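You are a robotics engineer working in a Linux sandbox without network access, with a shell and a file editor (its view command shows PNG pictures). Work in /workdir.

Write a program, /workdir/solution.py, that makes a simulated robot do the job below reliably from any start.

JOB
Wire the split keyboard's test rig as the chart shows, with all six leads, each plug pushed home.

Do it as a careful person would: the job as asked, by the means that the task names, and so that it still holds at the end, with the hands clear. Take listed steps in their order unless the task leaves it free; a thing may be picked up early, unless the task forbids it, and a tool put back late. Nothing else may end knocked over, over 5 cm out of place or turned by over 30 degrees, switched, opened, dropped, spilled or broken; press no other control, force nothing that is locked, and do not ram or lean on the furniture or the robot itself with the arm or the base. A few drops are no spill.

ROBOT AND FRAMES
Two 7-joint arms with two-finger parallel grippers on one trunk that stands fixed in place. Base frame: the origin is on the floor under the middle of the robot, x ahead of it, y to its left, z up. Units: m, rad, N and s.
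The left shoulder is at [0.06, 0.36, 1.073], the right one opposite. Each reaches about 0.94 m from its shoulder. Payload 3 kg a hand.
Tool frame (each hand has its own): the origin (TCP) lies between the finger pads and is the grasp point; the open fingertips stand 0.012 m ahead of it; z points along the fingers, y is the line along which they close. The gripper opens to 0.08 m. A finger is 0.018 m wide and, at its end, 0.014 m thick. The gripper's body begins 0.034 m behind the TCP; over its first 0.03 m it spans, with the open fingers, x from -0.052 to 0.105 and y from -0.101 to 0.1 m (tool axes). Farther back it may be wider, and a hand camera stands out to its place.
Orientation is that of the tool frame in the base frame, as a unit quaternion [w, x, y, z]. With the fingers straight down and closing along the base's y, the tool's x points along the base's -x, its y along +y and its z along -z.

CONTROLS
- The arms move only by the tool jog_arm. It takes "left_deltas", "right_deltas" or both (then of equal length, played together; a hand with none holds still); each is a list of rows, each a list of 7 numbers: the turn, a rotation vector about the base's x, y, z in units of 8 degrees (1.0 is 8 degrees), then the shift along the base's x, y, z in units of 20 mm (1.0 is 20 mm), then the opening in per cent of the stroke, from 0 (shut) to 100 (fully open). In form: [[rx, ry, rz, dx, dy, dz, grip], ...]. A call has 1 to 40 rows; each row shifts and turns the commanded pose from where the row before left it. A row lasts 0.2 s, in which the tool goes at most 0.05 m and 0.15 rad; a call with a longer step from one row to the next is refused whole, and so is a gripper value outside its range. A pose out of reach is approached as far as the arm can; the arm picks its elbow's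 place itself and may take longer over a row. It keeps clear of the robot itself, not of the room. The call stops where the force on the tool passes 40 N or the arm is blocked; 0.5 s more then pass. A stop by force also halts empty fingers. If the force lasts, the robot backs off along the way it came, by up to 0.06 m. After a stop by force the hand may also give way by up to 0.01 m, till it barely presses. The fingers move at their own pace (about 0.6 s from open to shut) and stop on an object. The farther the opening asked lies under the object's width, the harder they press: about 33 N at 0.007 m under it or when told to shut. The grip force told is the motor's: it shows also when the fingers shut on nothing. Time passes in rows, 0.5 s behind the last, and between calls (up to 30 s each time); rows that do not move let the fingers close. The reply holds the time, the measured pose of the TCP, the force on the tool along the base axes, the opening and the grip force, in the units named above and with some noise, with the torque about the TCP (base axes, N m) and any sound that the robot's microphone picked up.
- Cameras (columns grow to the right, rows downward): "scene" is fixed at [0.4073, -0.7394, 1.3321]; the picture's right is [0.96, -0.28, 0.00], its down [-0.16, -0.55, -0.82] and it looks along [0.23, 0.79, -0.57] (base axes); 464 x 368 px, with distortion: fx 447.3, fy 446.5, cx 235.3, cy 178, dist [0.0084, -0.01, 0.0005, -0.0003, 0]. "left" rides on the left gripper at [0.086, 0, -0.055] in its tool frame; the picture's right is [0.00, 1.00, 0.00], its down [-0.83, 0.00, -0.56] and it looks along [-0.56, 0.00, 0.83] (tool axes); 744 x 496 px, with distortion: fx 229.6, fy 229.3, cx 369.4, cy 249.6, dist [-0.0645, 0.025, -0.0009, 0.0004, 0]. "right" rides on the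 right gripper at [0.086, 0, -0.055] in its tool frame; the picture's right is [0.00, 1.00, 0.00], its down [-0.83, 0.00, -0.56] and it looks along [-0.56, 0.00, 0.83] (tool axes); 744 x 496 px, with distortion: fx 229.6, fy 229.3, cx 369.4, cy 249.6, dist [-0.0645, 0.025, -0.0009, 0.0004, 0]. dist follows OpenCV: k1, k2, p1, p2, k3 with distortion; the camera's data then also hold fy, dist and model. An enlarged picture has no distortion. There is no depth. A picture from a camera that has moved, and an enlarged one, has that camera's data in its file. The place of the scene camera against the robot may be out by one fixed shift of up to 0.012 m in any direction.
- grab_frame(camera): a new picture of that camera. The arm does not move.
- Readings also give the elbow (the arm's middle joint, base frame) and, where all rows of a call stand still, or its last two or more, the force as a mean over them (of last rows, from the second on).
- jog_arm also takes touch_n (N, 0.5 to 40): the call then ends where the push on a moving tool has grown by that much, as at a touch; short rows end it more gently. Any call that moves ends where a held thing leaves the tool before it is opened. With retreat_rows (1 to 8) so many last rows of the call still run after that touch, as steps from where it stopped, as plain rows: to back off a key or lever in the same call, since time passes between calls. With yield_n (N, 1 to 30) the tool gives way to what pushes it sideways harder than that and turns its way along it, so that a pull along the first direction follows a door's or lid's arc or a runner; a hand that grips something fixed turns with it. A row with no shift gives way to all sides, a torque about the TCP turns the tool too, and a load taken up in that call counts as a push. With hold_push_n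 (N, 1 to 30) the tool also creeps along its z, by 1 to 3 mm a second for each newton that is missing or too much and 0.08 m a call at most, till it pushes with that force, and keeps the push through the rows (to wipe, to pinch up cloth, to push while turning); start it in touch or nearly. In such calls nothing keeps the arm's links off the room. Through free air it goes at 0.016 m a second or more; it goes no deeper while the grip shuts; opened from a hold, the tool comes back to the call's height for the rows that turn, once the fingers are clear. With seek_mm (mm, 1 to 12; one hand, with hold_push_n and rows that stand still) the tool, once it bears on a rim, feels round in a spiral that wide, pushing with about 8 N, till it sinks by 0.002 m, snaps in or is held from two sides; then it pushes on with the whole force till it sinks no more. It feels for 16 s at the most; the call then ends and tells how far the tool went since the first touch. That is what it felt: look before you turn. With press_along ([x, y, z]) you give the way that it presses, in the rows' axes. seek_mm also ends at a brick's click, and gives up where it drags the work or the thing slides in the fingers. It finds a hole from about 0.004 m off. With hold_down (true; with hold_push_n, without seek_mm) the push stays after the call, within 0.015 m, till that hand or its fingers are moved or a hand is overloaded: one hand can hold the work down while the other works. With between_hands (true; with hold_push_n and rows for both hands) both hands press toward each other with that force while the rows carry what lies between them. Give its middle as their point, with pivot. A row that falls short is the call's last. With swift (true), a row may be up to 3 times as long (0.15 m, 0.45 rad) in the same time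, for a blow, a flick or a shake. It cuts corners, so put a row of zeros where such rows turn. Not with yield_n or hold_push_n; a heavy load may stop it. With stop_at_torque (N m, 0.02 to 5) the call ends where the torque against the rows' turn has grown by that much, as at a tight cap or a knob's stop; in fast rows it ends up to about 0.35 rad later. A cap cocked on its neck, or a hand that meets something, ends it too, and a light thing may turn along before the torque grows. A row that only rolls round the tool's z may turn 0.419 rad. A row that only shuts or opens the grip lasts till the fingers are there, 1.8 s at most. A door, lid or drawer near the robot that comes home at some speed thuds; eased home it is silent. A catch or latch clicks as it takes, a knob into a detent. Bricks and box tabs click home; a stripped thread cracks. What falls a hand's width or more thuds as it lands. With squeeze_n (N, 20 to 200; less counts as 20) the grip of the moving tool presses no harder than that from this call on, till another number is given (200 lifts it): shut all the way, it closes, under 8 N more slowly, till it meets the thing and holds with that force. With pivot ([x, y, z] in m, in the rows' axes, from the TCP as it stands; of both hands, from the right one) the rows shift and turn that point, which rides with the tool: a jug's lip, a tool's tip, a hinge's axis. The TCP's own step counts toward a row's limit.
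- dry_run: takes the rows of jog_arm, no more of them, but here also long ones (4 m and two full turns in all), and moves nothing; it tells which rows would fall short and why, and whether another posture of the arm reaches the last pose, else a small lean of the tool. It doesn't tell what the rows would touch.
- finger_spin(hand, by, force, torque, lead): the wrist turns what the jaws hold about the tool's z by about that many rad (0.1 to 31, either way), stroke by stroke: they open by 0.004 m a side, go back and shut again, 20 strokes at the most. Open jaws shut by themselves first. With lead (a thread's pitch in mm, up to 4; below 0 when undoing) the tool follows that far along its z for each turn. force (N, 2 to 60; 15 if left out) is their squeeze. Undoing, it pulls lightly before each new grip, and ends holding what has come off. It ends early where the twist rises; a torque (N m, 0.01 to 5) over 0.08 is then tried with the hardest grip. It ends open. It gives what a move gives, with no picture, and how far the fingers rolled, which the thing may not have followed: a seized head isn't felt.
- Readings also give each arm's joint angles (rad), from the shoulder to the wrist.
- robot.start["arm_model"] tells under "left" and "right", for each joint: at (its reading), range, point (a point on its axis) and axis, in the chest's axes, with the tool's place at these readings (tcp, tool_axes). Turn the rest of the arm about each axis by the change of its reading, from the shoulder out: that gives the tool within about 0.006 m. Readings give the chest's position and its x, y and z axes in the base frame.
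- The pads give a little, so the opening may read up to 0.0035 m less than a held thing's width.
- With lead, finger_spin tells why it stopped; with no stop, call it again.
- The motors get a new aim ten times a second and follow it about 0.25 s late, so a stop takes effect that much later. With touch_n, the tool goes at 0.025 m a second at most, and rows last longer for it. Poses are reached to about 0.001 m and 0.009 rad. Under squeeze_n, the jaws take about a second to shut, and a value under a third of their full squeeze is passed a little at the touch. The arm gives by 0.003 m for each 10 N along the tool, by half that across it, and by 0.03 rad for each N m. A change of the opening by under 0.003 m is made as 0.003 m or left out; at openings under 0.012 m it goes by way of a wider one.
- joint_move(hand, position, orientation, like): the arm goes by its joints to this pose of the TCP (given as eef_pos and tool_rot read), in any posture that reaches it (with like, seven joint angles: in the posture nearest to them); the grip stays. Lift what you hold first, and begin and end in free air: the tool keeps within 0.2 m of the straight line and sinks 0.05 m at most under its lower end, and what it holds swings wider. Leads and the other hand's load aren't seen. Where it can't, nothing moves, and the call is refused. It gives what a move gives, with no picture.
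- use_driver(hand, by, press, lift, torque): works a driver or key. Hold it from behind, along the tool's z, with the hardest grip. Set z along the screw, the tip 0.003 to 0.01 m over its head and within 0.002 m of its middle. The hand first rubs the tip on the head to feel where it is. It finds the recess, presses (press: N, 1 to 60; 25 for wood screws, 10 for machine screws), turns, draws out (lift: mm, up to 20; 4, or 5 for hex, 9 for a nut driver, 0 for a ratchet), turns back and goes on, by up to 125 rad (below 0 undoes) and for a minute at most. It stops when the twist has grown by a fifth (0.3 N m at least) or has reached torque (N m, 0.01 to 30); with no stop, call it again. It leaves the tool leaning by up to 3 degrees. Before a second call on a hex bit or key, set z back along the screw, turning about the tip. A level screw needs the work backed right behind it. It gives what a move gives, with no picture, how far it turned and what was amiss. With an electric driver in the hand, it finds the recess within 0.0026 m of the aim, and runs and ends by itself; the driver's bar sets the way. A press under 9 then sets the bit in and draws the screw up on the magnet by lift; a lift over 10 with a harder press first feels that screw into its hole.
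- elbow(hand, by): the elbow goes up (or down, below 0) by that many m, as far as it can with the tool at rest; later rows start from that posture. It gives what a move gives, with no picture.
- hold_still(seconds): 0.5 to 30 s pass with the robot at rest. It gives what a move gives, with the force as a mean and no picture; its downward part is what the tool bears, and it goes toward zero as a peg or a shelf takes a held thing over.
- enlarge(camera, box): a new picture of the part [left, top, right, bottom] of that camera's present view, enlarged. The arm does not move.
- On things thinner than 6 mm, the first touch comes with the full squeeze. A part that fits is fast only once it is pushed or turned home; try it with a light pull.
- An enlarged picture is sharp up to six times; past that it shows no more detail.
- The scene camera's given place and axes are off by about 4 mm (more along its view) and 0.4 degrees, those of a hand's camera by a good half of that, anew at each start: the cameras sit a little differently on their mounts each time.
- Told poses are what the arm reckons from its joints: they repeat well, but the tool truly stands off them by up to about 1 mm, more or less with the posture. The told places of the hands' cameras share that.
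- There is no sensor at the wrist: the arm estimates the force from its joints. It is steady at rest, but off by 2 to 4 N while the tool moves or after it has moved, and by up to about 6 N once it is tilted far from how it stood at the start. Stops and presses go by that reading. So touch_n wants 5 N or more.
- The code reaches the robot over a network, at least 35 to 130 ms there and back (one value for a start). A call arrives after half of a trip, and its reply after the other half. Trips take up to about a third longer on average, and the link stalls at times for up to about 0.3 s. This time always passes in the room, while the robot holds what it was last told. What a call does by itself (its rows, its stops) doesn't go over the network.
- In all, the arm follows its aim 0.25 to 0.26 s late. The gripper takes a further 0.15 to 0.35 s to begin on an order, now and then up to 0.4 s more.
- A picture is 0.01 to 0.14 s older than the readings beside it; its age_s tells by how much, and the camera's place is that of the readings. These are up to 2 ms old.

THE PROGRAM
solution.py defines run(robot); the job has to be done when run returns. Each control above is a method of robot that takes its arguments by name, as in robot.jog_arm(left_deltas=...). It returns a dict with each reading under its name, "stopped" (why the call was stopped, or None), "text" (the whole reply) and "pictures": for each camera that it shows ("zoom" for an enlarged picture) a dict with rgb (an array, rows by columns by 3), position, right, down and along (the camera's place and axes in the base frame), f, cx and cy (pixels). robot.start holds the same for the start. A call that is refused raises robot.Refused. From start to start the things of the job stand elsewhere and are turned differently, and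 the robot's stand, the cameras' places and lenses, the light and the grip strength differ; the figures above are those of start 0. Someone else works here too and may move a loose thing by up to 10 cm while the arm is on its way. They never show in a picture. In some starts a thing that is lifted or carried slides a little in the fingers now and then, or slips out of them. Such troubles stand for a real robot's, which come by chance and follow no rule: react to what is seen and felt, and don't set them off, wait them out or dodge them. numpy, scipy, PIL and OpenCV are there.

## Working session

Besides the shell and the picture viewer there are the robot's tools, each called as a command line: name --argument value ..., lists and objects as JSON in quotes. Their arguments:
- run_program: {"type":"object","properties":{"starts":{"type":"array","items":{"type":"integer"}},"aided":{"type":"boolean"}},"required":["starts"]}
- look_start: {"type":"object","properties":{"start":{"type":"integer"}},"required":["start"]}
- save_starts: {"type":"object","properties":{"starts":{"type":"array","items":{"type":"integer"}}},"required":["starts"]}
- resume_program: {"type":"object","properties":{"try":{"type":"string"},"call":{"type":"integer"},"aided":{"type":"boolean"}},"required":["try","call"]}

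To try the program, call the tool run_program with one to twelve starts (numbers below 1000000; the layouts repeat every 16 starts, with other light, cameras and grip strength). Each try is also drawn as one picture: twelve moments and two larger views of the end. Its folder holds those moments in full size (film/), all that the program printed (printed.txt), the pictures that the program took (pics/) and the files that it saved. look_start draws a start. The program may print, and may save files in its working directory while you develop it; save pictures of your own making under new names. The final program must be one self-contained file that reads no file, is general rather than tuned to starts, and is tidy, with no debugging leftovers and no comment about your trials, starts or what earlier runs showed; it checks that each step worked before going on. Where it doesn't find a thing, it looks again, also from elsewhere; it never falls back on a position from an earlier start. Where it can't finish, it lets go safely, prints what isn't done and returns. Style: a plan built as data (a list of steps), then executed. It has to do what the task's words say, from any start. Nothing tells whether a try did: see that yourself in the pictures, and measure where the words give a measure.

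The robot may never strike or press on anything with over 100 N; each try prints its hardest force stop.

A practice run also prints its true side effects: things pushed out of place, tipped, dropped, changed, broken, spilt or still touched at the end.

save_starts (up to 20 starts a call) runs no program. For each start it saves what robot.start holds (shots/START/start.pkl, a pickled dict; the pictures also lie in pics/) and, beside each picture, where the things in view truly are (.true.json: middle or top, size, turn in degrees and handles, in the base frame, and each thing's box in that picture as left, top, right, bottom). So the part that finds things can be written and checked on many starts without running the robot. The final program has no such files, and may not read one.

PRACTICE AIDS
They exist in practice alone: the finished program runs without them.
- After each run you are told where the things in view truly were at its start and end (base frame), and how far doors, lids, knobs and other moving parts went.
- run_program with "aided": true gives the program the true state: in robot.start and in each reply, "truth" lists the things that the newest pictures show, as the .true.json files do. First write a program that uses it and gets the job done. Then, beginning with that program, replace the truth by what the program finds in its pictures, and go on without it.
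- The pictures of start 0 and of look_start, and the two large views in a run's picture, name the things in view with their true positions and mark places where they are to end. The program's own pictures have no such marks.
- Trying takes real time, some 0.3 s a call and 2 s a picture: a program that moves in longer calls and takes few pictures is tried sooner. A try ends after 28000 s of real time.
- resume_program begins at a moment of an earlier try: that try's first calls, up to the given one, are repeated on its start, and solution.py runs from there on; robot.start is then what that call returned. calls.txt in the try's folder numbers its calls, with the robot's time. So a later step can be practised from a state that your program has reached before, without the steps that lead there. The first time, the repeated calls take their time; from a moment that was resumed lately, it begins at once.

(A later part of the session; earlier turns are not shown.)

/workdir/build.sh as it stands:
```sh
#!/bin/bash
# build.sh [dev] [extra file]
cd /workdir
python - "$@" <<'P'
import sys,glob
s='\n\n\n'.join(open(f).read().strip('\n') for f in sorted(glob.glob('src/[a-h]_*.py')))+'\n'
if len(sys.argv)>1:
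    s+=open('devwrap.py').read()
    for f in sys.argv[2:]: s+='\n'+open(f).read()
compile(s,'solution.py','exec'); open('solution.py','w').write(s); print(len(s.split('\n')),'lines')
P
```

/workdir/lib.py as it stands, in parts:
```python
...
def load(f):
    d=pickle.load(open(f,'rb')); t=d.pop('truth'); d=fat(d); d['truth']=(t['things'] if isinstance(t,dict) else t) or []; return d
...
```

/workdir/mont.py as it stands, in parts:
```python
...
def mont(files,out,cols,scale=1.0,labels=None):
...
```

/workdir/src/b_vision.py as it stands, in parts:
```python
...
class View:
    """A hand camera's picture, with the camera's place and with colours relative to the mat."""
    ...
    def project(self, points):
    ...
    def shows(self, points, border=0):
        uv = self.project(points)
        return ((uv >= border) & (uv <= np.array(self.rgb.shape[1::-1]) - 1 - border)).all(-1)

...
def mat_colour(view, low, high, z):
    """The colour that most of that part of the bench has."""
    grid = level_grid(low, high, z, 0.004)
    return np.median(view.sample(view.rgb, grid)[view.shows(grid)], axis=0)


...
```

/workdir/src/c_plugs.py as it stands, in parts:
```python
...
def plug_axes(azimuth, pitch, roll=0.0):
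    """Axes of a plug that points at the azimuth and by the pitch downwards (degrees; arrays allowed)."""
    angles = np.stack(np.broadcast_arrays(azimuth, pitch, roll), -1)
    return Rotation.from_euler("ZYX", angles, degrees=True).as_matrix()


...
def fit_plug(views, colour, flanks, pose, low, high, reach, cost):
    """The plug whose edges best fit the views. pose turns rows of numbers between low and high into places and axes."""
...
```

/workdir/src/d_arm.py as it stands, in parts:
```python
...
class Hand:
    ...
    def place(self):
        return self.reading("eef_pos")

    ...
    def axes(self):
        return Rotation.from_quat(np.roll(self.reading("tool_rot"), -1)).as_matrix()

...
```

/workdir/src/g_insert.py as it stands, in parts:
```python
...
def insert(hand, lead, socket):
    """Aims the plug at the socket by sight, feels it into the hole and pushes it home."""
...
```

```bash
cd /workdir && cp solution.py old/solution_045.py && cp -r src old/src_045 && ls runs/045_start117 && ls runs/045_start117/pics | tail -14 && cat mont.py && for d in runs/045_*; do echo "$d: $(cat $d/printed.txt | tr '\n' '|')"; done; cat t51.py | head -50
```

```text
calls.txt
film
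film.png
pics
printed.txt
solution.py
544_zoom.json
544_zoom.png
557_zoom.json
557_zoom.png
560_zoom.json
560_zoom.png
565_zoom.json
565_zoom.png
568_zoom.json
568_zoom.png
571_zoom.json
571_zoom.png
574_zoom.json
574_zoom.png
import sys, cv2, numpy as np
def mont(files,out,cols,scale=1.0,labels=None):
    ims=[cv2.imread(f) if isinstance(f,str) else f for f in files]; ims=[i if i is not None else np.zeros((50,50,3),np.uint8) for i in ims]
    ims=[cv2.resize(i,None,fx=scale,fy=scale,interpolation=cv2.INTER_AREA if scale<1 else cv2.INTER_CUBIC) for i in ims]
    h=max(i.shape[0] for i in ims); w=max(i.shape[1] for i in ims)
    rows=(len(ims)+cols-1)//cols
    M=np.zeros((rows*h,cols*w,3),np.uint8)
    for k,i in enumerate(ims):
        r,c=divmod(k,cols); M[r*h:r*h+i.shape[0],c*w:c*w+i.shape[1]]=i
        if labels: cv2.putText(M,str(labels[k]),(c*w+4,r*h+16),0,0.55,(255,0,255),2)
    cv2.imwrite(out,M)
if __name__=='__main__':
    mont(sys.argv[4:],sys.argv[1],int(sys.argv[2]),float(sys.argv[3]),[f.split('/')[-1][:-4] for f in sys.argv[4:]])
runs/045_start116: All six leads are plugged in.|
runs/045_start117: All six leads are plugged in.|
runs/045_start118: All six leads are plugged in.|
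runs/045_start119: All six leads are plugged in.|
runs/045_start120: All six leads are plugged in.|
runs/045_start121: All six leads are plugged in.|
runs/045_start122: All six leads are plugged in.|
runs/045_start123: All six leads are plugged in.|
runs/045_start128: All six leads are plugged in.|
runs/045_start129: All six leads are plugged in.|
runs/045_start130: All six leads are plugged in.|
runs/045_start131: All six leads are plugged in.|
from lib import *
import sys
# rectified front views of plugs: vertical plane through the socket, 10 px/mm, lines at seated body top
ims=[];lab=[]
for f in sum((dumps(a+'/dump/*inspect.pkl') for a in sys.argv[1:]),[]):
    d=load(f); V=d['views']; S=d['after'][0]
    if len(V)<6: continue
    for n in ('left SCAN','tester SCAN L','tester SCAN R','right SCAN'):
        k=('right','tester','left').index(box_of(n)); m=S.sockets[n]
        v=min(V[2*k:2*k+2],key=lambda v:abs(v.place[1]-m[1]))
        zz,yy=np.meshgrid(np.arange(0.042,-0.012,-0.0001),np.arange(0.016,-0.016,-0.0001),indexing='ij')
        P=m+np.stack([0*yy,yy,zz],-1); uv=v.project(P.reshape(-1,3)).reshape(*zz.shape,2).astype(np.float32)
        im=cv2.remap(v.rgb[:,:,::-1].copy(),uv[...,0],uv[...,1],cv2.INTER_CUBIC)
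        for z in (0,0.025,0.036):
            r=int((0.042-z)*1e4); im[r,:70]=(255,0,255); im[r,-70:]=(255,0,255)
        ims.append(im); lab.append(tag(f)[4:7]+n)
mont(ims,'view/a.png',4,1,lab)
```

View /workdir/runs/045_start117/film.png

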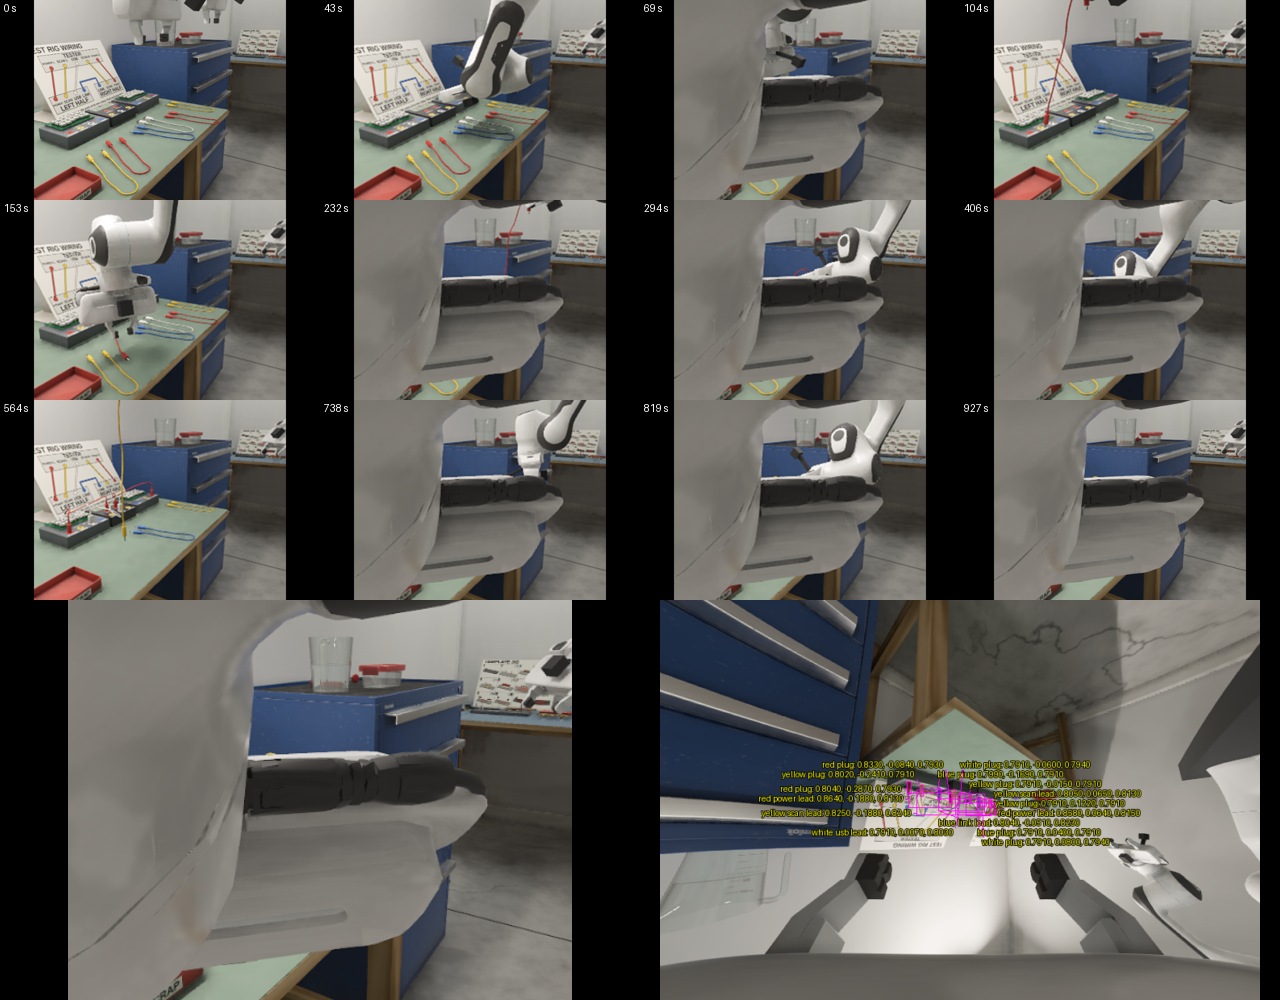

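```bash
cd /workdir && cat > fin.py <<'E'
import sys,glob,cv2
from mont import mont
ims=[];lab=[]
for r in sys.argv[2:]:
    d=glob.glob(f'runs/{r}')[0]
    z=sorted(glob.glob(d+'/pics/*_zoom.png'),key=lambda f:int(f.split('/')[-1].split('_')[0]))[-6:]
    for f in z:
        im=cv2.imread(f); ims.append(im); lab.append(d[-3:]+' '+f.split('/')[-1][:3])
print([i.shape for i in ims[:6]])
mont(ims,'view/a.png',3 if len(ims)<=6 else 6,float(sys.argv[1]),lab)
E
python fin.py 1 '045_start117'; cat runs/045_start117/pics/574_zoom.json
```

```text
[(500, 744, 3), (500, 744, 3), (500, 744, 3), (500, 744, 3), (500, 744, 3), (500, 744, 3)]
{"position": [0.5288, 0.0499, 0.9129], "right": [-0.0028, 1.0, -0.0007], "down": [0.5095, 0.0021, 0.8604], "along": [0.8604, 0.0021, -0.5095], "f": 1014.4, "cx": 202.0, "cy": 87.2, "age_s": 0.032}
```

View /workdir/view/a.png

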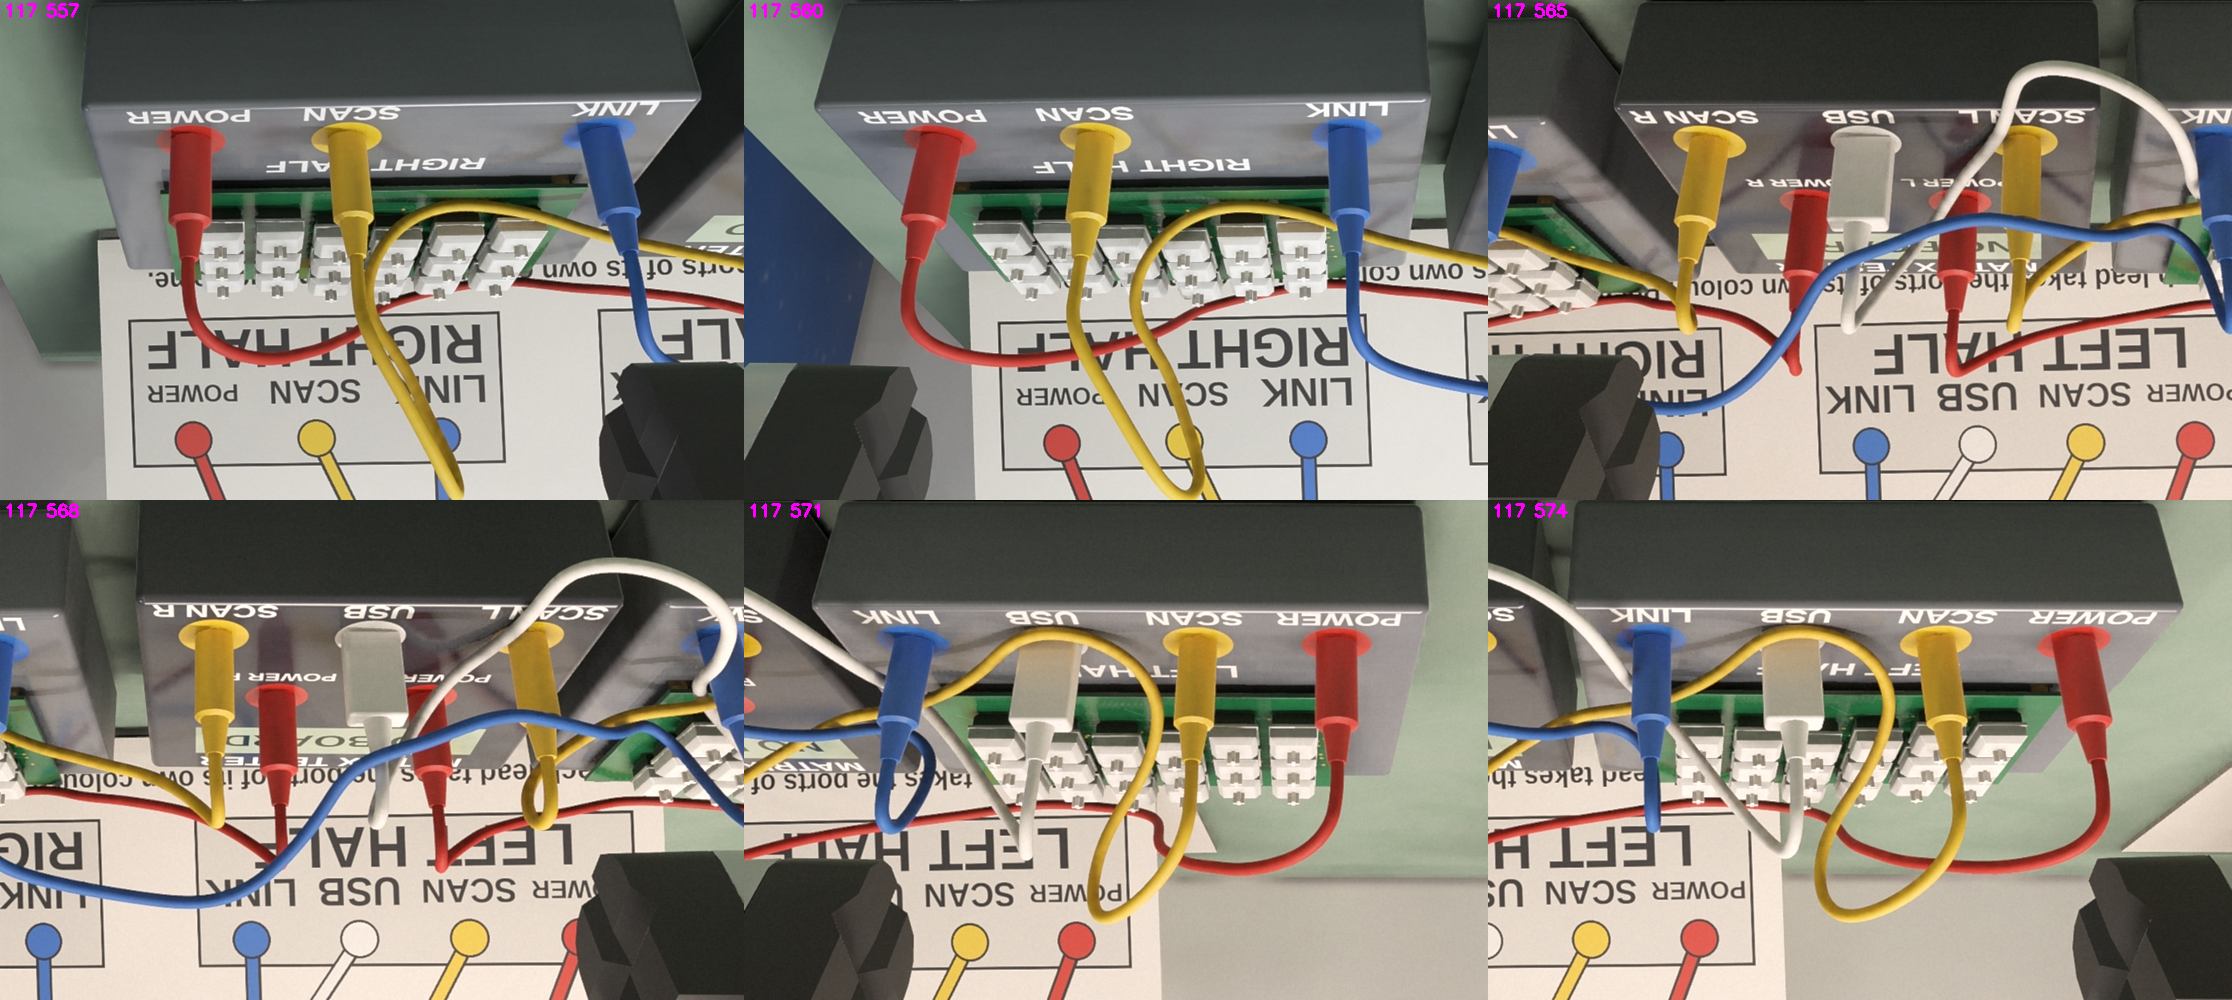

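```bash
cd /workdir && cat > ych.py <<'E'
import sys,glob,json,cv2,numpy as np
sys.path.insert(0,'/workdir')
import importlib.util
sp=importlib.util.spec_from_file_location('S','/workdir/old/solution_045.py'); S=importlib.util.module_from_spec(sp); sys.modules['S']=S; sp.loader.exec_module(S)
from mont import mont
from multiprocessing import Pool
def one(d):
    z=sorted(glob.glob(d+'/pics/*_zoom.png'),key=lambda f:int(f.split('/')[-1].split('_')[0]))[-6:]
    V=[]
    for f in z:
        p=json.load(open(f[:-4]+'.json')); p['rgb']=cv2.imread(f)[:,:,::-1].copy()
        v=S.View(p,'left',np.eye(3)); V.append(v)
    # mat colour from whole frames of each hand
    mats={}
    for h in ('left','right'):
        f=sorted(glob.glob(d+f'/pics/*_{h}.png'))[1]
        p=json.load(open(f[:-4]+'.json')); p['rgb']=cv2.imread(f)[:,:,::-1].copy()
        v=S.View(p,h,np.eye(3)); c=np.array([0.74,0,0.78])
        mats[h]=S.mat_colour(v,c+[-0.2,-0.15,0],c+[-0.08,0.15,0],0.74)
    for k,v in enumerate(V): v.mat=mats['right' if k<2 else 'left']
    out={};ims=[]
    for name,k,col,dy in (('right LINK',0,'blue',0.063),('right SCAN',0,'yellow',-0.0087),('SCAN L',1,'yellow',0.045),('SCAN R',1,'yellow',-0.045)):
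        vs=V[2*k:2*k+2]; c=np.mean([v.place for v in vs],0)
        g=np.array([c[0]+0.2615,c[1]+dy,0.791])
        def pose(t): return g+t[:,:3], S.plug_axes(0,90+t[:,3])
        pl=S.fit_plug(vs,col,True,pose,[-0.012,-0.008,-0.012,-3],[0.012,0.008,0.012,3],0.003,np.zeros(4))
        out[name]=pl
        if name in('right SCAN','SCAN R'):
            v=min(vs,key=lambda v:abs(v.place[1]-g[1])); uv=v.project(pl.place)
            x,y=int(uv[0]),int(uv[1]); im=cv2.copyMakeBorder(v.rgb[:,:,::-1].copy(),100,100,100,100,0)[y+10:y+190,x+40:x+160]
            ims.append(cv2.rotate(im,cv2.ROTATE_180))
    return d,out,ims
if __name__=='__main__':
    ds=sorted(sum((glob.glob('runs/'+a) for a in sys.argv[1:]),[])); IM=[];L=[]
    for d,o,ims in Pool(4).map(one,ds):
        print(d[5:],'right SCAN - right LINK: %+.1f mm'%(1e3*(o['right SCAN'].place[2]-o['right LINK'].place[2])),
          ' SCAN R - SCAN L: %+.1f mm'%(1e3*(o['SCAN R'].place[2]-o['SCAN L'].place[2])),' z',[round(p.place[2],4) for p in o.values()],'q',[round(p.quality,2) for p in o.values()])
        IM+=ims; L+=[d[-3:]+' r',d[-3:]+' t']
    mont(IM,'view/a.png',8,1.7,L)
E
nproc; time python ych.py '045_*'
```

```text
2
045_start116 right SCAN - right LINK: -0.7 mm  SCAN R - SCAN L: -8.9 mm  z [np.float64(0.7918), np.float64(0.7911), np.float64(0.7984), np.float64(0.7895)] q [np.float64(0.65), np.float64(0.63), np.float64(0.5), np.float64(0.67)]
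045_start117 right SCAN - right LINK: -2.2 mm  SCAN R - SCAN L: +2.4 mm  z [np.float64(0.7945), np.float64(0.7923), np.float64(0.7885), np.float64(0.7909)] q [np.float64(0.58), np.float64(0.62), np.float64(0.61), np.float64(0.7)]
045_start118 right SCAN - right LINK: -2.0 mm  SCAN R - SCAN L: -0.3 mm  z [np.float64(0.7926), np.float64(0.7906), np.float64(0.7924), np.float64(0.7922)] q [np.float64(0.65), np.float64(0.63), np.float64(0.62), np.float64(0.65)]
045_start119 right SCAN - right LINK: -0.4 mm  SCAN R - SCAN L: +0.1 mm  z [np.float64(0.7935), np.float64(0.7931), np.float64(0.7918), np.float64(0.7919)] q [np.float64(0.61), np.float64(0.66), np.float64(0.59), np.float64(0.71)]
045_start120 right SCAN - right LINK: +0.5 mm  SCAN R - SCAN L: -0.5 mm  z [np.float64(0.7937), np.float64(0.7942), np.float64(0.7945), np.float64(0.794)] q [np.float64(0.65), np.float64(0.64), np.float64(0.65), np.float64(0.72)]
045_start121 right SCAN - right LINK: -2.2 mm  SCAN R - SCAN L: -0.5 mm  z [np.float64(0.7944), np.float64(0.7922), np.float64(0.7912), np.float64(0.7907)] q [np.float64(0.65), np.float64(0.57), np.float64(0.63), np.float64(0.68)]
045_start122 right SCAN - right LINK: +0.5 mm  SCAN R - SCAN L: -0.2 mm  z [np.float64(0.7913), np.float64(0.7918), np.float64(0.7929), np.float64(0.7927)] q [np.float64(0.62), np.float64(0.62), np.float64(0.65), np.float64(0.65)]
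045_start123 right SCAN - right LINK: -0.4 mm  SCAN R - SCAN L: +0.1 mm  z [np.float64(0.7928), np.float64(0.7924), np.float64(0.7919), np.float64(0.792)] q [np.float64(0.69), np.float64(0.63), np.float64(0.59), np.float64(0.59)]
045_start128 right SCAN - right LINK: +0.3 mm  SCAN R - SCAN L: -0.4 mm  z [np.float64(0.7921), np.float64(0.7924), np.float64(0.7922), np.float64(0.7919)] q [np.float64(0.62), np.float64(0.61), np.float64(0.61), np.float64(0.63)]
045_start129 right SCAN - right LINK: +0.7 mm  SCAN R - SCAN L: +4.8 mm  z [np.float64(0.796), np.float64(0.7967), np.float64(0.7909), np.float64(0.7958)] q [np.float64(0.71), np.float64(0.7), np.float64(0.56), np.float64(0.66)]
045_start130 right SCAN - right LINK: -0.4 mm  SCAN R - SCAN L: -0.3 mm  z [np.float64(0.7948), np.float64(0.7943), np.float64(0.792), np.float64(0.7918)] q [np.float64(0.7), np.float64(0.62), np.float64(0.71), np.float64(0.66)]
045_start131 right SCAN - right LINK: -0.4 mm  SCAN R - SCAN L: -0.4 mm  z [np.float64(0.7938), np.float64(0.7934), np.float64(0.7939), np.float64(0.7935)] q [np.float64(0.63), np.float64(0.65), np.float64(0.69), np.float64(0.68)]
real	0m34.801s
user	1m5.102s
sys	0m0.653s
```

View /workdir/view/a.png

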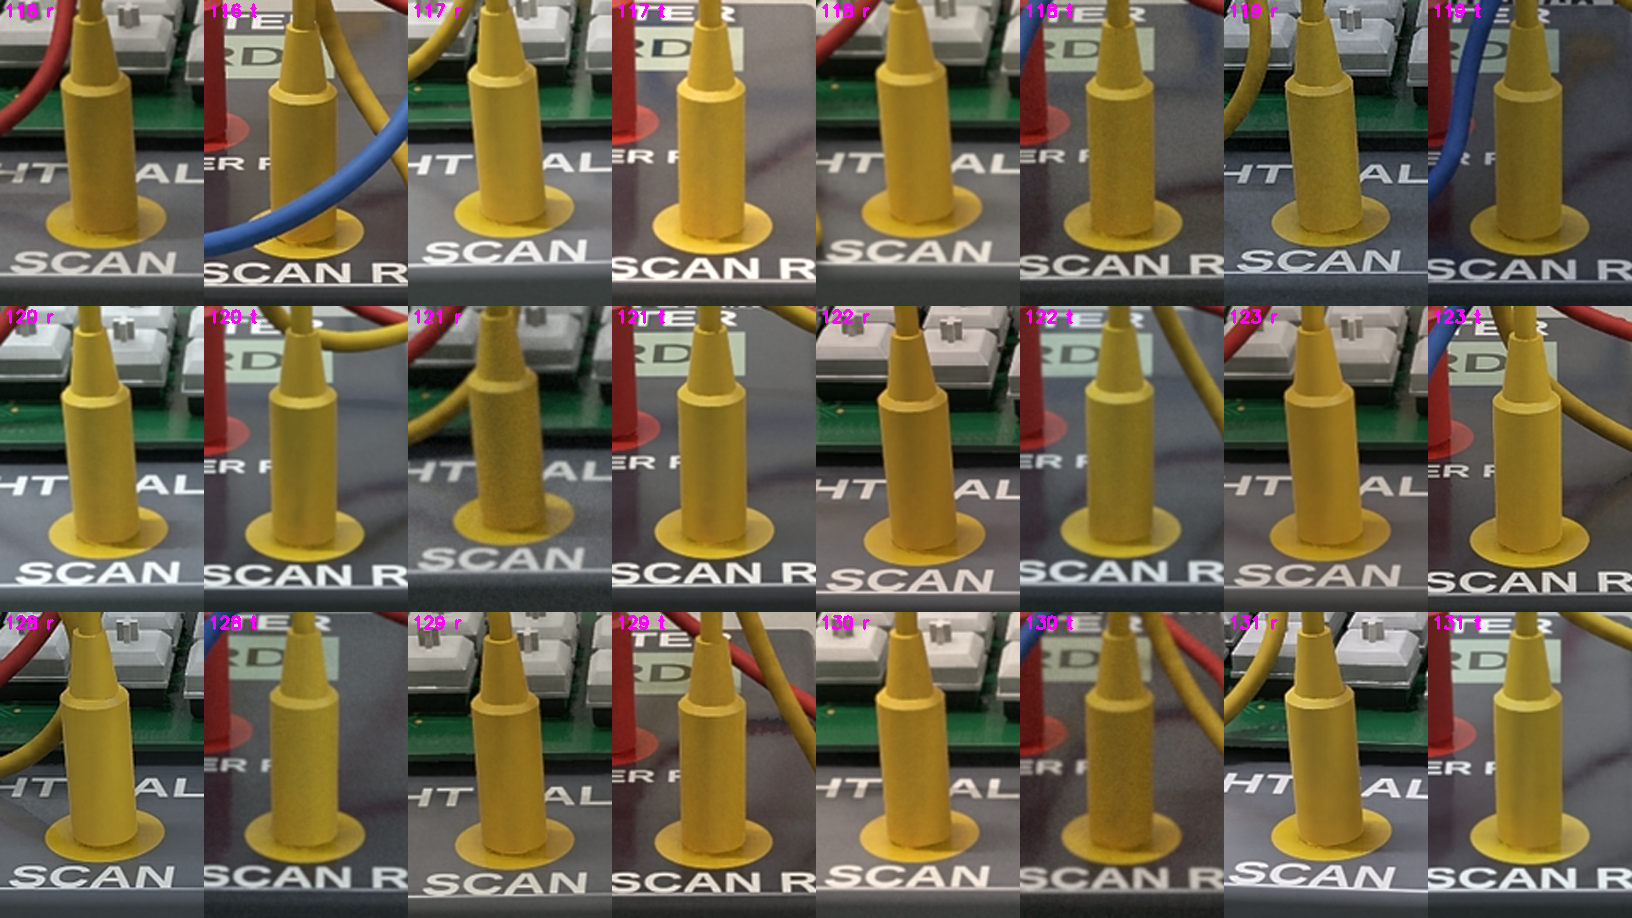

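```bash
cd /workdir && ls shots | tr '\n' ' '; head -5 runs/045_start119/calls.txt | cut -c1-300; grep -n -i -E "force|stop|thud|heard" runs/045_start119/calls.txt runs/045_start123/calls.txt | cut -c1-260 | head -20
cat > chart.py <<'E'
import sys,glob,json,cv2,numpy as np
from mont import mont
ims=[];L=[]
ds={}
for d in sorted(glob.glob('runs/039_*')+glob.glob('runs/040_*')+glob.glob('runs/045_*')):
    ds[int(d.split('start')[1])%16]=d
for k in range(16):
    d=ds[k]; f=sorted(glob.glob(d+'/film/*'))[0]
    im=cv2.imread(f); ims.append(im); L.append(f'L{k} '+d.split('start')[1])
print(ims[0].shape, f)
mont(ims,'view/a.png',4,1,L)
E
python chart.py
```

```text
0 1 10 11 113 12 13 14 15 2 3 4 5 50 55 57 59 6 62 65 66 7 75 8 82 9 1 3.9 s joint_move
2 5.4 s jog_arm
3 6.5 s hold_still
4 6.7 s grab_frame
5 7.9 s jog_arm
(400, 640, 3) runs/040_start111/film/00_0s.png
```

View /workdir/view/a.png

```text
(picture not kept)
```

```bash
cd /workdir && python - <<'E'
import glob,cv2
from mont import mont
ims=[];L=[]
for r in ('121','122'):
    z=sorted(glob.glob(f'runs/045_start{r}/pics/*_zoom.png'),key=lambda f:int(f.split('/')[-1].split('_')[0]))[-6:]
    for f in z[2:4]:
        ims.append(cv2.rotate(cv2.imread(f)[60:330,200:560],cv2.ROTATE_180)); L.append(r+' '+f.split('/')[-1][:3])
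mont(ims,'view/a.png',2,2.4,L)
E
```

```text
(no output)
```

View /workdir/view/a.png

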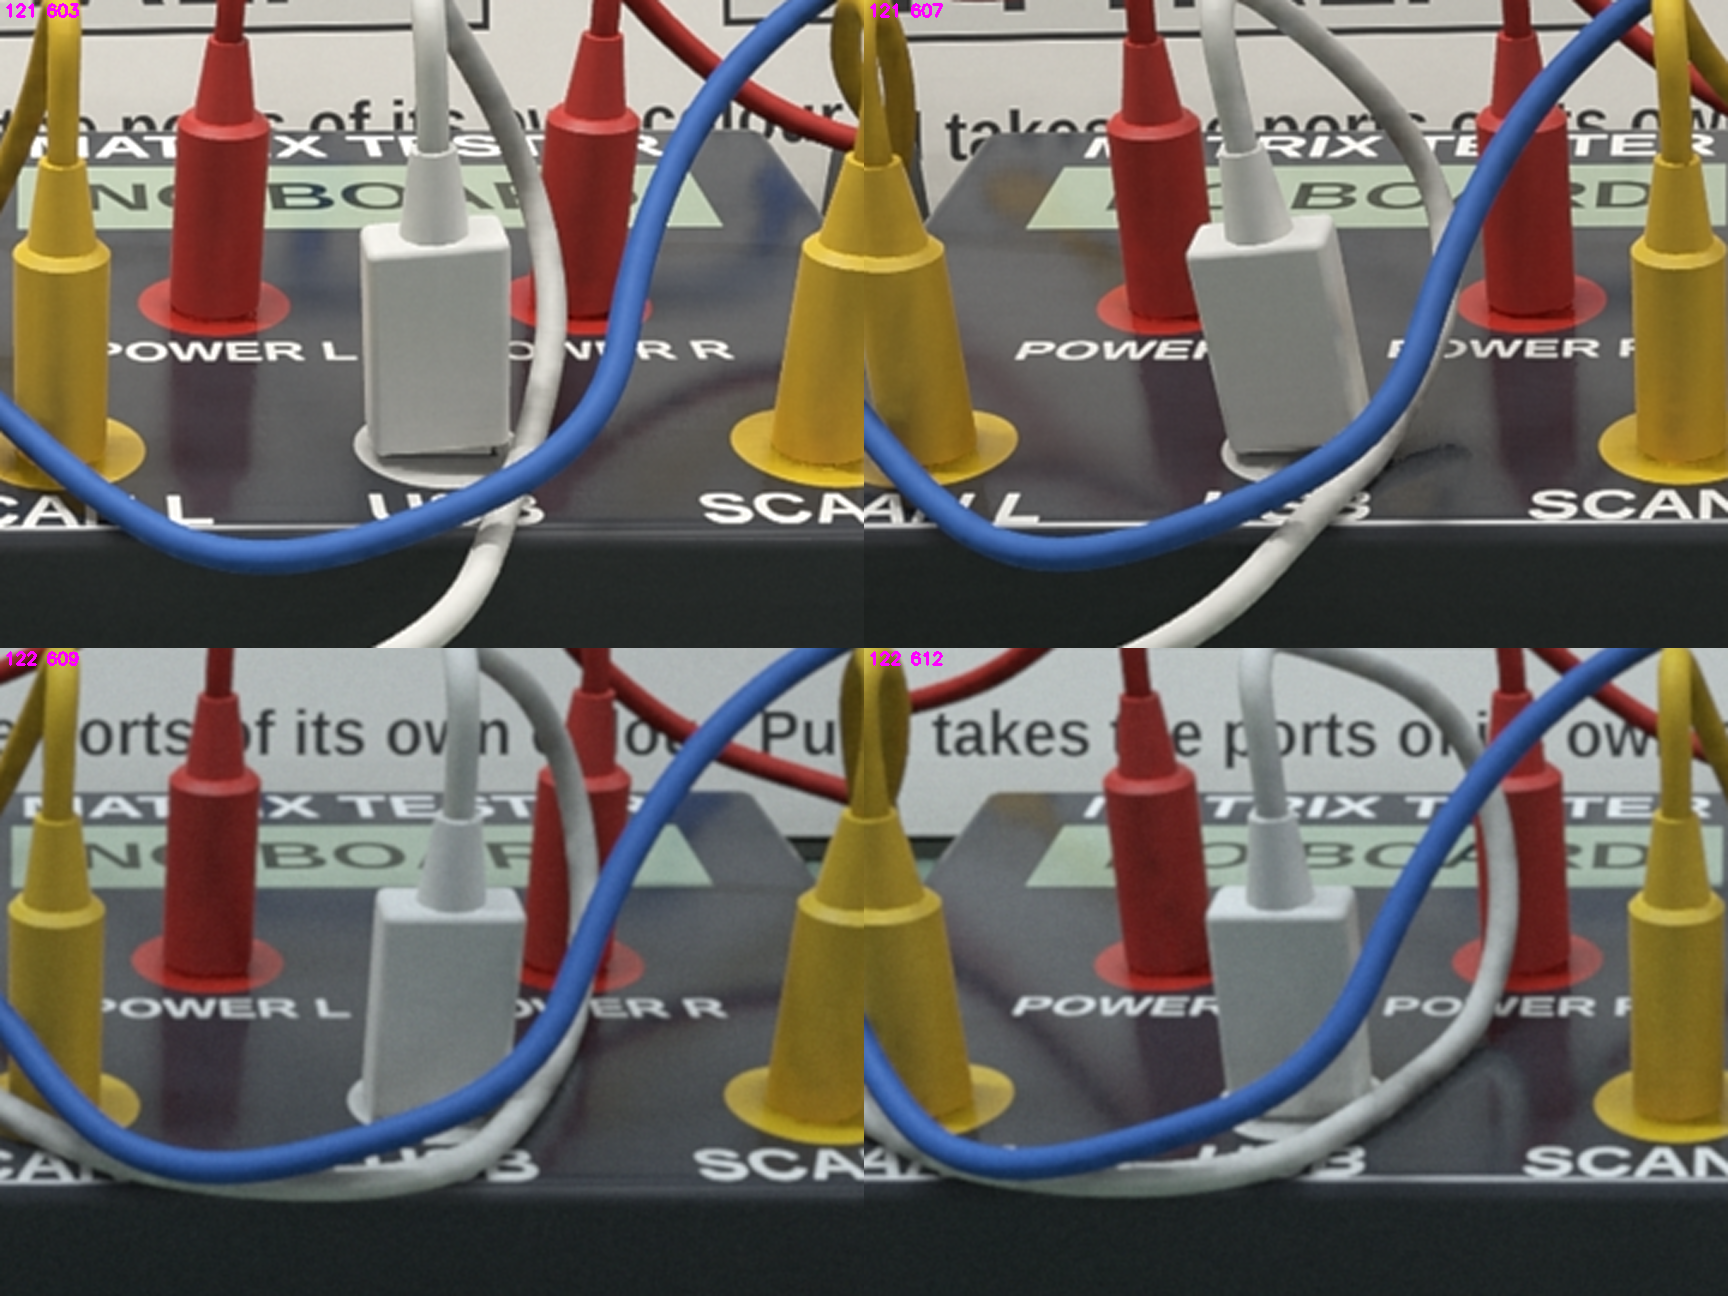

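```bash
cd /workdir && cat > trk.py <<'E'
import sys,glob,json,cv2,numpy as np,importlib.util
sp=importlib.util.spec_from_file_location('S','/workdir/old/solution_045.py'); S=importlib.util.module_from_spec(sp); sys.modules['S']=S; sp.loader.exec_module(S)
from mont import mont
d=glob.glob('runs/'+sys.argv[1])[0]; m=np.array(eval(sys.argv[2])); lo,hi=int(sys.argv[3]),int(sys.argv[4])
ims=[];L=[]
for f in sorted(glob.glob(d+'/pics/*.png'),key=lambda f:int(f.split('/')[-1].split('_')[0])):
    n=int(f.split('/')[-1].split('_')[0])
    if not lo<=n<=hi or 'scene' in f: continue
    p=json.load(open(f[:-4]+'.json')); p['rgb']=cv2.imread(f)
    v=S.View(p,'left',np.eye(3))
    if not v.shows(m+[0,0,0.012],5) or (m-v.place)@v.axes[:,2]<0.03: continue
    zz,yy=np.meshgrid(np.arange(0.045,-0.015,-0.00025),np.arange(0.025,-0.025,-0.00025),indexing='ij')
    P=m+np.stack([0*yy,yy,zz],-1); uv=v.project(P.reshape(-1,3)).reshape(*zz.shape,2).astype(np.float32)
    ims.append(cv2.remap(v.rgb,uv[...,0],uv[...,1],cv2.INTER_CUBIC)); L.append(f.split('/')[-1][:-4])
mont(ims,'view/a.png',8,1,L); print(L)
E
python trk.py '045_start121' '[0.791,0.090,0.781]' 220 700
```

```text
['230_left', '245_left', '255_zoom', '335_left', '356_left', '371_left', '380_zoom', '382_zoom', '435_zoom', '450_left', '467_right', '477_zoom', '526_left', '540_left', '551_zoom', '603_zoom', '607_zoom']
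```

View /workdir/view/a.png

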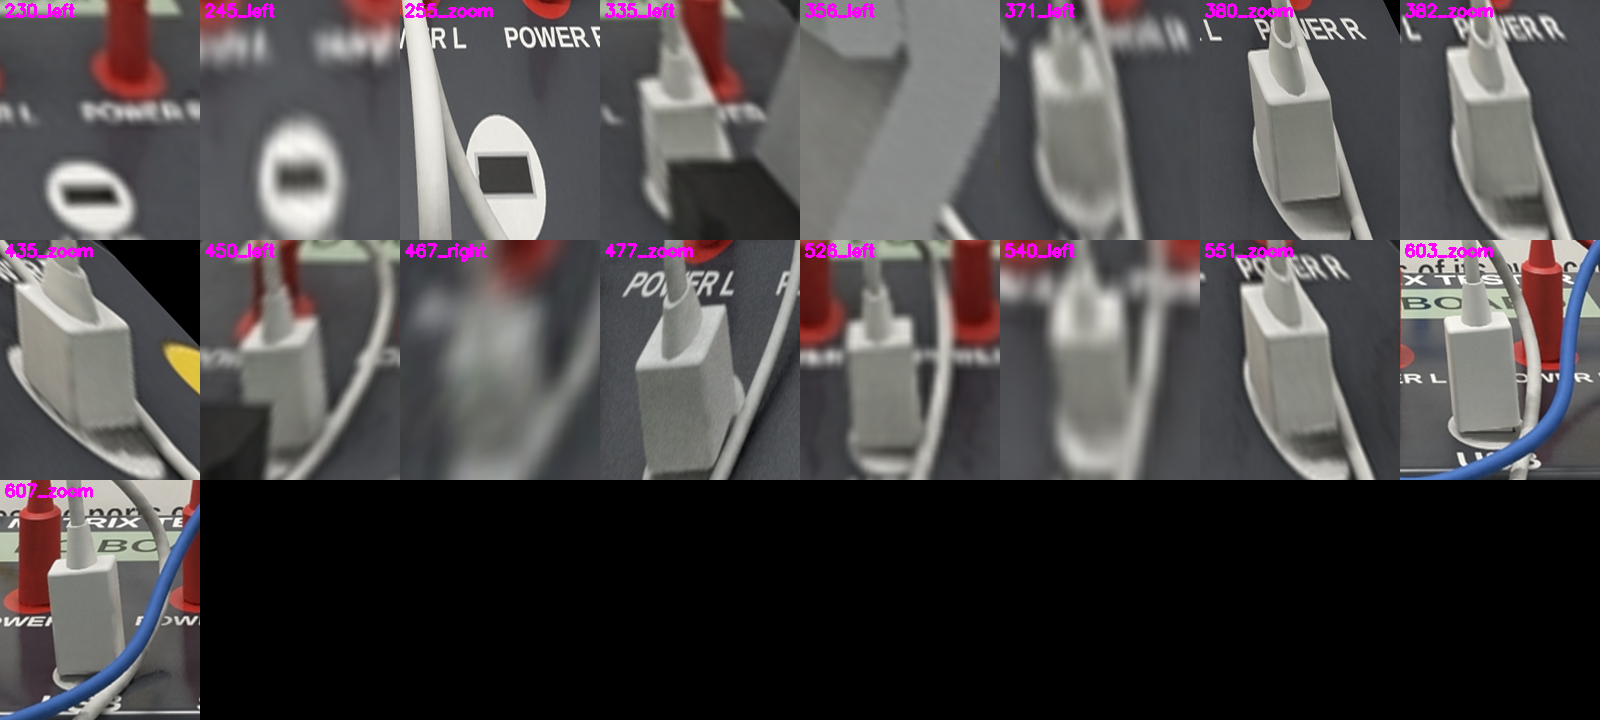

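```bash
cd /workdir && sed -n 205,300p runs/045_start121/calls.txt | awk '{printf "%s:%s:%s  ",$1,$2,$4} END{print ""}'; ls runs/045_start121/pics | grep png | sort -n | tr '\n' ' '; cat devwrap.py; cat mkres.py
```

```text
205:377.7:jog_arm  206:381.6:jog_arm  207:382.6:hold_still  208:382.8:grab_frame  209:387.5:joint_move  210:391.4:joint_move  211:392.8:jog_arm  212:395.4:hold_still  213:400.2:jog_arm  214:402.2:jog_arm  215:403.3:hold_still  216:403.4:enlarge  217:404.0:enlarge  218:406.7:jog_arm  219:417.1:jog_arm  220:418.7:jog_arm  221:419.9:jog_arm  222:420.7:jog_arm  223:421.6:jog_arm  224:422.4:jog_arm  225:423.2:jog_arm  226:424.0:jog_arm  227:424.8:jog_arm  228:425.6:jog_arm  229:426.8:jog_arm  230:427.8:jog_arm  231:429.6:jog_arm  232:431.6:jog_arm  233:433.0:jog_arm  234:434.9:jog_arm  235:436.1:jog_arm  236:437.1:jog_arm  237:438.1:jog_arm  238:439.2:jog_arm  239:441.7:jog_arm  240:445.9:joint_move  241:447.3:jog_arm  242:448.4:hold_still  243:448.5:grab_frame  244:450.2:jog_arm  245:451.2:hold_still  246:451.4:enlarge  247:452.5:jog_arm  248:453.6:hold_still  249:453.7:enlarge  250:459.7:joint_move  251:461.3:jog_arm  252:462.5:jog_arm  253:465.1:jog_arm  254:466.3:jog_arm  255:468.0:jog_arm  256:468.8:jog_arm  257:469.6:jog_arm  258:471.2:jog_arm  259:473.6:jog_arm  260:474.9:jog_arm  261:476.5:jog_arm  262:481.8:jog_arm  263:482.9:hold_still  264:482.9:grab_frame  265:484.5:jog_arm  266:485.7:hold_still  267:485.8:enlarge  268:486.8:jog_arm  269:487.9:hold_still  270:488.0:enlarge  271:490.6:jog_arm  272:491.9:jog_arm  273:494.5:jog_arm  274:495.7:jog_arm  275:498.1:jog_arm  276:502.8:joint_move  277:505.4:jog_arm  278:506.5:hold_still  279:506.6:enlarge  280:507.1:enlarge  281:509.8:jog_arm  282:526.1:jog_arm  283:527.7:jog_arm  284:528.9:jog_arm  285:529.7:jog_arm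  286:530.5:jog_arm  287:531.7:jog_arm  288:534.3:jog_arm  289:539.2:joint_move  290:540.6:jog_arm  291:541.6:hold_still  292:541.7:grab_frame  293:543.7:jog_arm  294:544.8:hold_still  295:544.9:enlarge  296:545.9:jog_arm  297:547.0:hold_still  298:547.1:enlarge  299:549.9:jog_arm  300:551.1:jog_arm  
000_left.png 000_right.png 000_scene.png 005_left.png 008_left.png 014_right.png 017_right.png 022_left.png 026_left.png 030_left.png 038_right.png 042_right.png 046_right.png 054_left.png 057_zoom.png 061_zoom.png 071_left.png 082_zoom.png 083_zoom.png 101_left.png 104_zoom.png 108_zoom.png 126_left.png 129_zoom.png 132_zoom.png 143_zoom.png 144_zoom.png 159_left.png 162_zoom.png 165_zoom.png 174_left.png 183_zoom.png 184_zoom.png 199_left.png 202_zoom.png 205_zoom.png 215_zoom.png 216_zoom.png 230_left.png 234_zoom.png 237_zoom.png 245_left.png 254_zoom.png 255_zoom.png 283_left.png 286_zoom.png 289_zoom.png 305_left.png 308_zoom.png 312_zoom.png 321_zoom.png 322_zoom.png 335_left.png 338_zoom.png 341_zoom.png 356_left.png 359_zoom.png 362_zoom.png 371_left.png 379_zoom.png 380_zoom.png 382_zoom.png 396_left.png 399_zoom.png 403_zoom.png 417_left.png 420_zoom.png 424_zoom.png 433_zoom.png 434_zoom.png 435_zoom.png 450_left.png 456_zoom.png 459_zoom.png 467_right.png 476_zoom.png 477_zoom.png 490_right.png 493_zoom.png 497_zoom.png 506_zoom.png 507_zoom.png 526_left.png 529_zoom.png 532_zoom.png 540_left.png 549_zoom.png 550_zoom.png 551_zoom.png 564_left.png 567_zoom.png 570_zoom.png 580_zoom.png 581_zoom.png 596_zoom.png 599_zoom.png 603_zoom.png 607_zoom.png 610_zoom.png 613_zoom.png 

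# ================= dev only
import pickle as _pk, copy as _cp, time as _tm, traceback as _tb, os as _os
np.set_printoptions(precision=4, suppress=True, linewidth=200)
_LOG = open('log.txt', 'w'); _N = [0, 0.0]
def _log(*a): print(*a, file=_LOG, flush=True)
def _slim(o):
    if isinstance(o, View): o = _cp.copy(o); o.maps = {}; return ('View', dict(o.__dict__))
    if isinstance(o, Plug): return ('Plug', dict(o.__dict__))
    if isinstance(o, Hand): return ('Hand', dict(name=o.name, readings={k: v for k, v in o.station.readings.items() if k not in ('pictures',)}, held=_slim(o.held), mount=o.mount, mat=o.mat))
    if isinstance(o, Station): return ('Station', {k: _slim(v) for k, v in o.__dict__.items() if k not in ('robot', 'readings')})
    if isinstance(o, Lead): return dict(o.__dict__)
    if isinstance(o, (list, tuple)): return [_slim(x) for x in o]
    if isinstance(o, dict): return {k: _slim(v) for k, v in o.items()}
    return o
def _show(o):
    if isinstance(o, Plug):
        e = Rotation.from_matrix(o.axes).as_euler('ZYX', degrees=True)
        return '<%s %s az%.0f p%.1f r%.0f q%.2f>' % (o.colour, o.place, *e, o.quality)
    if isinstance(o, Hand): return o.name + (' held(%s ang %.1f q%.2f)' % (o.held.place * 1000, np.degrees(np.arctan2(-o.held.along[0], o.held.along[2])), o.held.quality) if o.held else '')
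    if isinstance(o, (View, Station)): return '.'
    if isinstance(o, Lead): return o.colour
    if isinstance(o, (list, tuple)): return '[' + ' '.join(_show(x) for x in o) + ']'
    if isinstance(o, np.ndarray) and o.ndim > 1: return 'M'
    if isinstance(o, float): return '%.4f' % o
    return str(o)[:200]
_OBS = [False]; _VIEWS = []; _TRUTH = [None]
_os.makedirs('dump', exist_ok=True)
def _watch(name, dump=False):
    if name not in globals(): return
    f = globals()[name]
    def g(*a, **k):
        if name == 'plug_in' and a[2] in a[0].filled and 'pop' not in a[0].heard: return f(*a, **k)
        t = _tm.process_time(); n0 = len(_VIEWS); pre = _slim(a) if dump else None; r = None
        if name.startswith(('plug_in', 'recover', 'inspect', 'press')): _log('==', _N[0], name, _show(a))
        try:
            r = f(*a, **k); return r
        except Setback as e:
            _log('  !!', name, e); raise
        finally:
            _log('  >', _N[0], name, _show(a), '->', _show(r), 'cpu %.1f' % (_tm.process_time() - t))
            if dump: _pk.dump(dict(args=pre, after=_slim(a), result=_slim(r), views=_slim(_VIEWS[n0:]), truth=_TRUTH[0]), open('dump/%03d_%s.pkl' % (_N[0], name), 'wb'))
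    globals()[name] = g
for _n in ('find_plug', 'examine', 'sight_held', 'sight_box', 'survey', 'free_spot', 'inspect'): _watch(_n, True)
for _n in ('close_on', 'hang', 'trail', 'draw_out', 'lay_afresh', 'bring_round', 'insert', 'let_go', 'lay_down', 'plug_in', 'loose_plugs', 'elbow_room', 'recover', 'grip_for_shifting', 'grip_for_plugging', 'push', 'seat', 'feel_for_hole', 'regrip', 'is_plugged', 'resting_place', 'take_aim'): _watch(_n)
_cg = Hand.can_glide
def _cg2(self, *p):
    r = _cg(self, *p)
    if not r: _log('  > NOGLIDE', _N[0], self.name, [x[0] for x in p])
    return r
Hand.can_glide = _cg2
_pic = Hand.picture
def _pic2(self, *a, **k):
    v = _pic(self, *a, **k)
    for o in _VIEWS[:-6]: o.maps = {}
    _VIEWS.append(v); return v
Hand.picture = _pic2
class _Rob:
    def __init__(s, r): s._r = r; s.start = r.start; s.Refused = r.Refused
    def __getattr__(s, n):
        def f(**k):
            _N[0] += 1
            try: o = getattr(s._r, n)(**k)
            except s.Refused as e: _log(_N[0], n, 'REFUSED', e); raise
            if o.get('truth'): _TRUTH[0] = o['truth']
            if 'left_eef_pos' in o:
                h = k.get('hand') or ('left' if 'left_deltas' in k else 'right'); _N[1] = o['time_s']
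                ex = [l for l in o['text'].split('\n') if 'heard' in l or 'first touch' in l]
                z = Rotation.from_quat(np.roll(o[h + '_tool_rot'], -1)).as_matrix()[:, 2]
                if n != 'hold_still': _log(_N[0], 't%.0f' % o['time_s'], n[:5], h[0], len(k.get(h + '_deltas', ())), o[h + '_eef_pos'], 'z', z.round(2), 'gap', o[h + '_finger_gap'], 'F', o[h + '_wrist_force'], 'q', np.round(o[h + '_joint angles'], 2), 'STOP %s' % o['stopped'] if o['stopped'] else '', 'T%d' % k['touch_n'] if 'touch_n' in k else '', *ex)
                if _OBS[0] and _N[0] > 30 and n != 'hold_still' and o[h + '_finger_gap'] < 0.06:
                    other = 'left' if h == 'right' else 'right'
                    if abs(o[other + '_eef_pos'][1]) > 0.47:
                        pic = s._r.enlarge(camera=other, box=[190, 70, 560, 320])['pictures']['zoom']
                        _os.makedirs('obs', exist_ok=True); cv2.imwrite('obs/%03d.jpg' % _N[0], pic['rgb'][:, :, ::-1])
                if k.get('touch_n', 0) == 10:
                    c = s.start['pictures']['scene']; p = (np.array(o[h + '_eef_pos']) - c['position']) @ np.array([c[a] for a in ('right', 'down', 'along')]).T
                    u, v = int(c['cx'] + c['f'] * p[0] / p[2]), int(c['cy'] + c['f'] * p[1] / p[2])
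                    pic = s._r.enlarge(camera='scene', box=[u - 35, v - 28, u + 35, v + 28])['pictures']['zoom']
                    _os.makedirs('obs', exist_ok=True); cv2.imwrite('obs/%03d.jpg' % _N[0], pic['rgb'][:, :, ::-1])
            else: _log(_N[0], n, k.get('box', ''))
            return o
        return f
_run = run
def run(robot):
    try: _run(_Rob(robot))
    except Exception: _log(_tb.format_exc()); raise
# mkres.py RUN DUMPNAME script.py : solution.py that restores the station from a dump and runs script's trial(station)
import sys,pickle,base64,zlib,subprocess,numpy as np
R,dump,script=sys.argv[1:4]
st=pickle.load(open('shots/%s/start.pkl'%R.split('start')[1],'rb'))
for p in st['pictures'].values(): p['rgb']=np.zeros_like(p['rgb'])
d=pickle.load(open('runs/%s/dump/%s.pkl'%(R,dump),'rb'))
S=d['after'][0][1]
state=dict(start=st,sockets=S['sockets'],filled=S['filled'],top=S['top'],hands={k:(v[1]['mount'],v[1]['mat']) for k,v in S['hands'].items()})
blob=base64.b64encode(zlib.compress(pickle.dumps(state))).decode()
open('res_tmp.py','w').write(open(script).read()+'''
def run(robot):
    import base64, zlib
    S=_pk.loads(zlib.decompress(base64.b64decode(%r)))
    rob=_Rob(robot); rob.start=S['start']
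    station=Station(rob); station.sockets,station.filled,station.top=S['sockets'],S['filled'],S['top']
    station.call('hold_still',seconds=0.5)
    for k,h in station.hands.items(): h.mount,h.mat=S['hands'][k]; h.opening=h.gap
    try: trial(station)
    except Exception: _log(_tb.format_exc()); raise
'''%blob)
subprocess.run(['./build.sh','dev','res_tmp.py'])
```

save_starts --starts '[121]'

```text
shots/121: start.pkl, pics/000_scene.true.json, pics/000_right.true.json, pics/000_left.true.json
```

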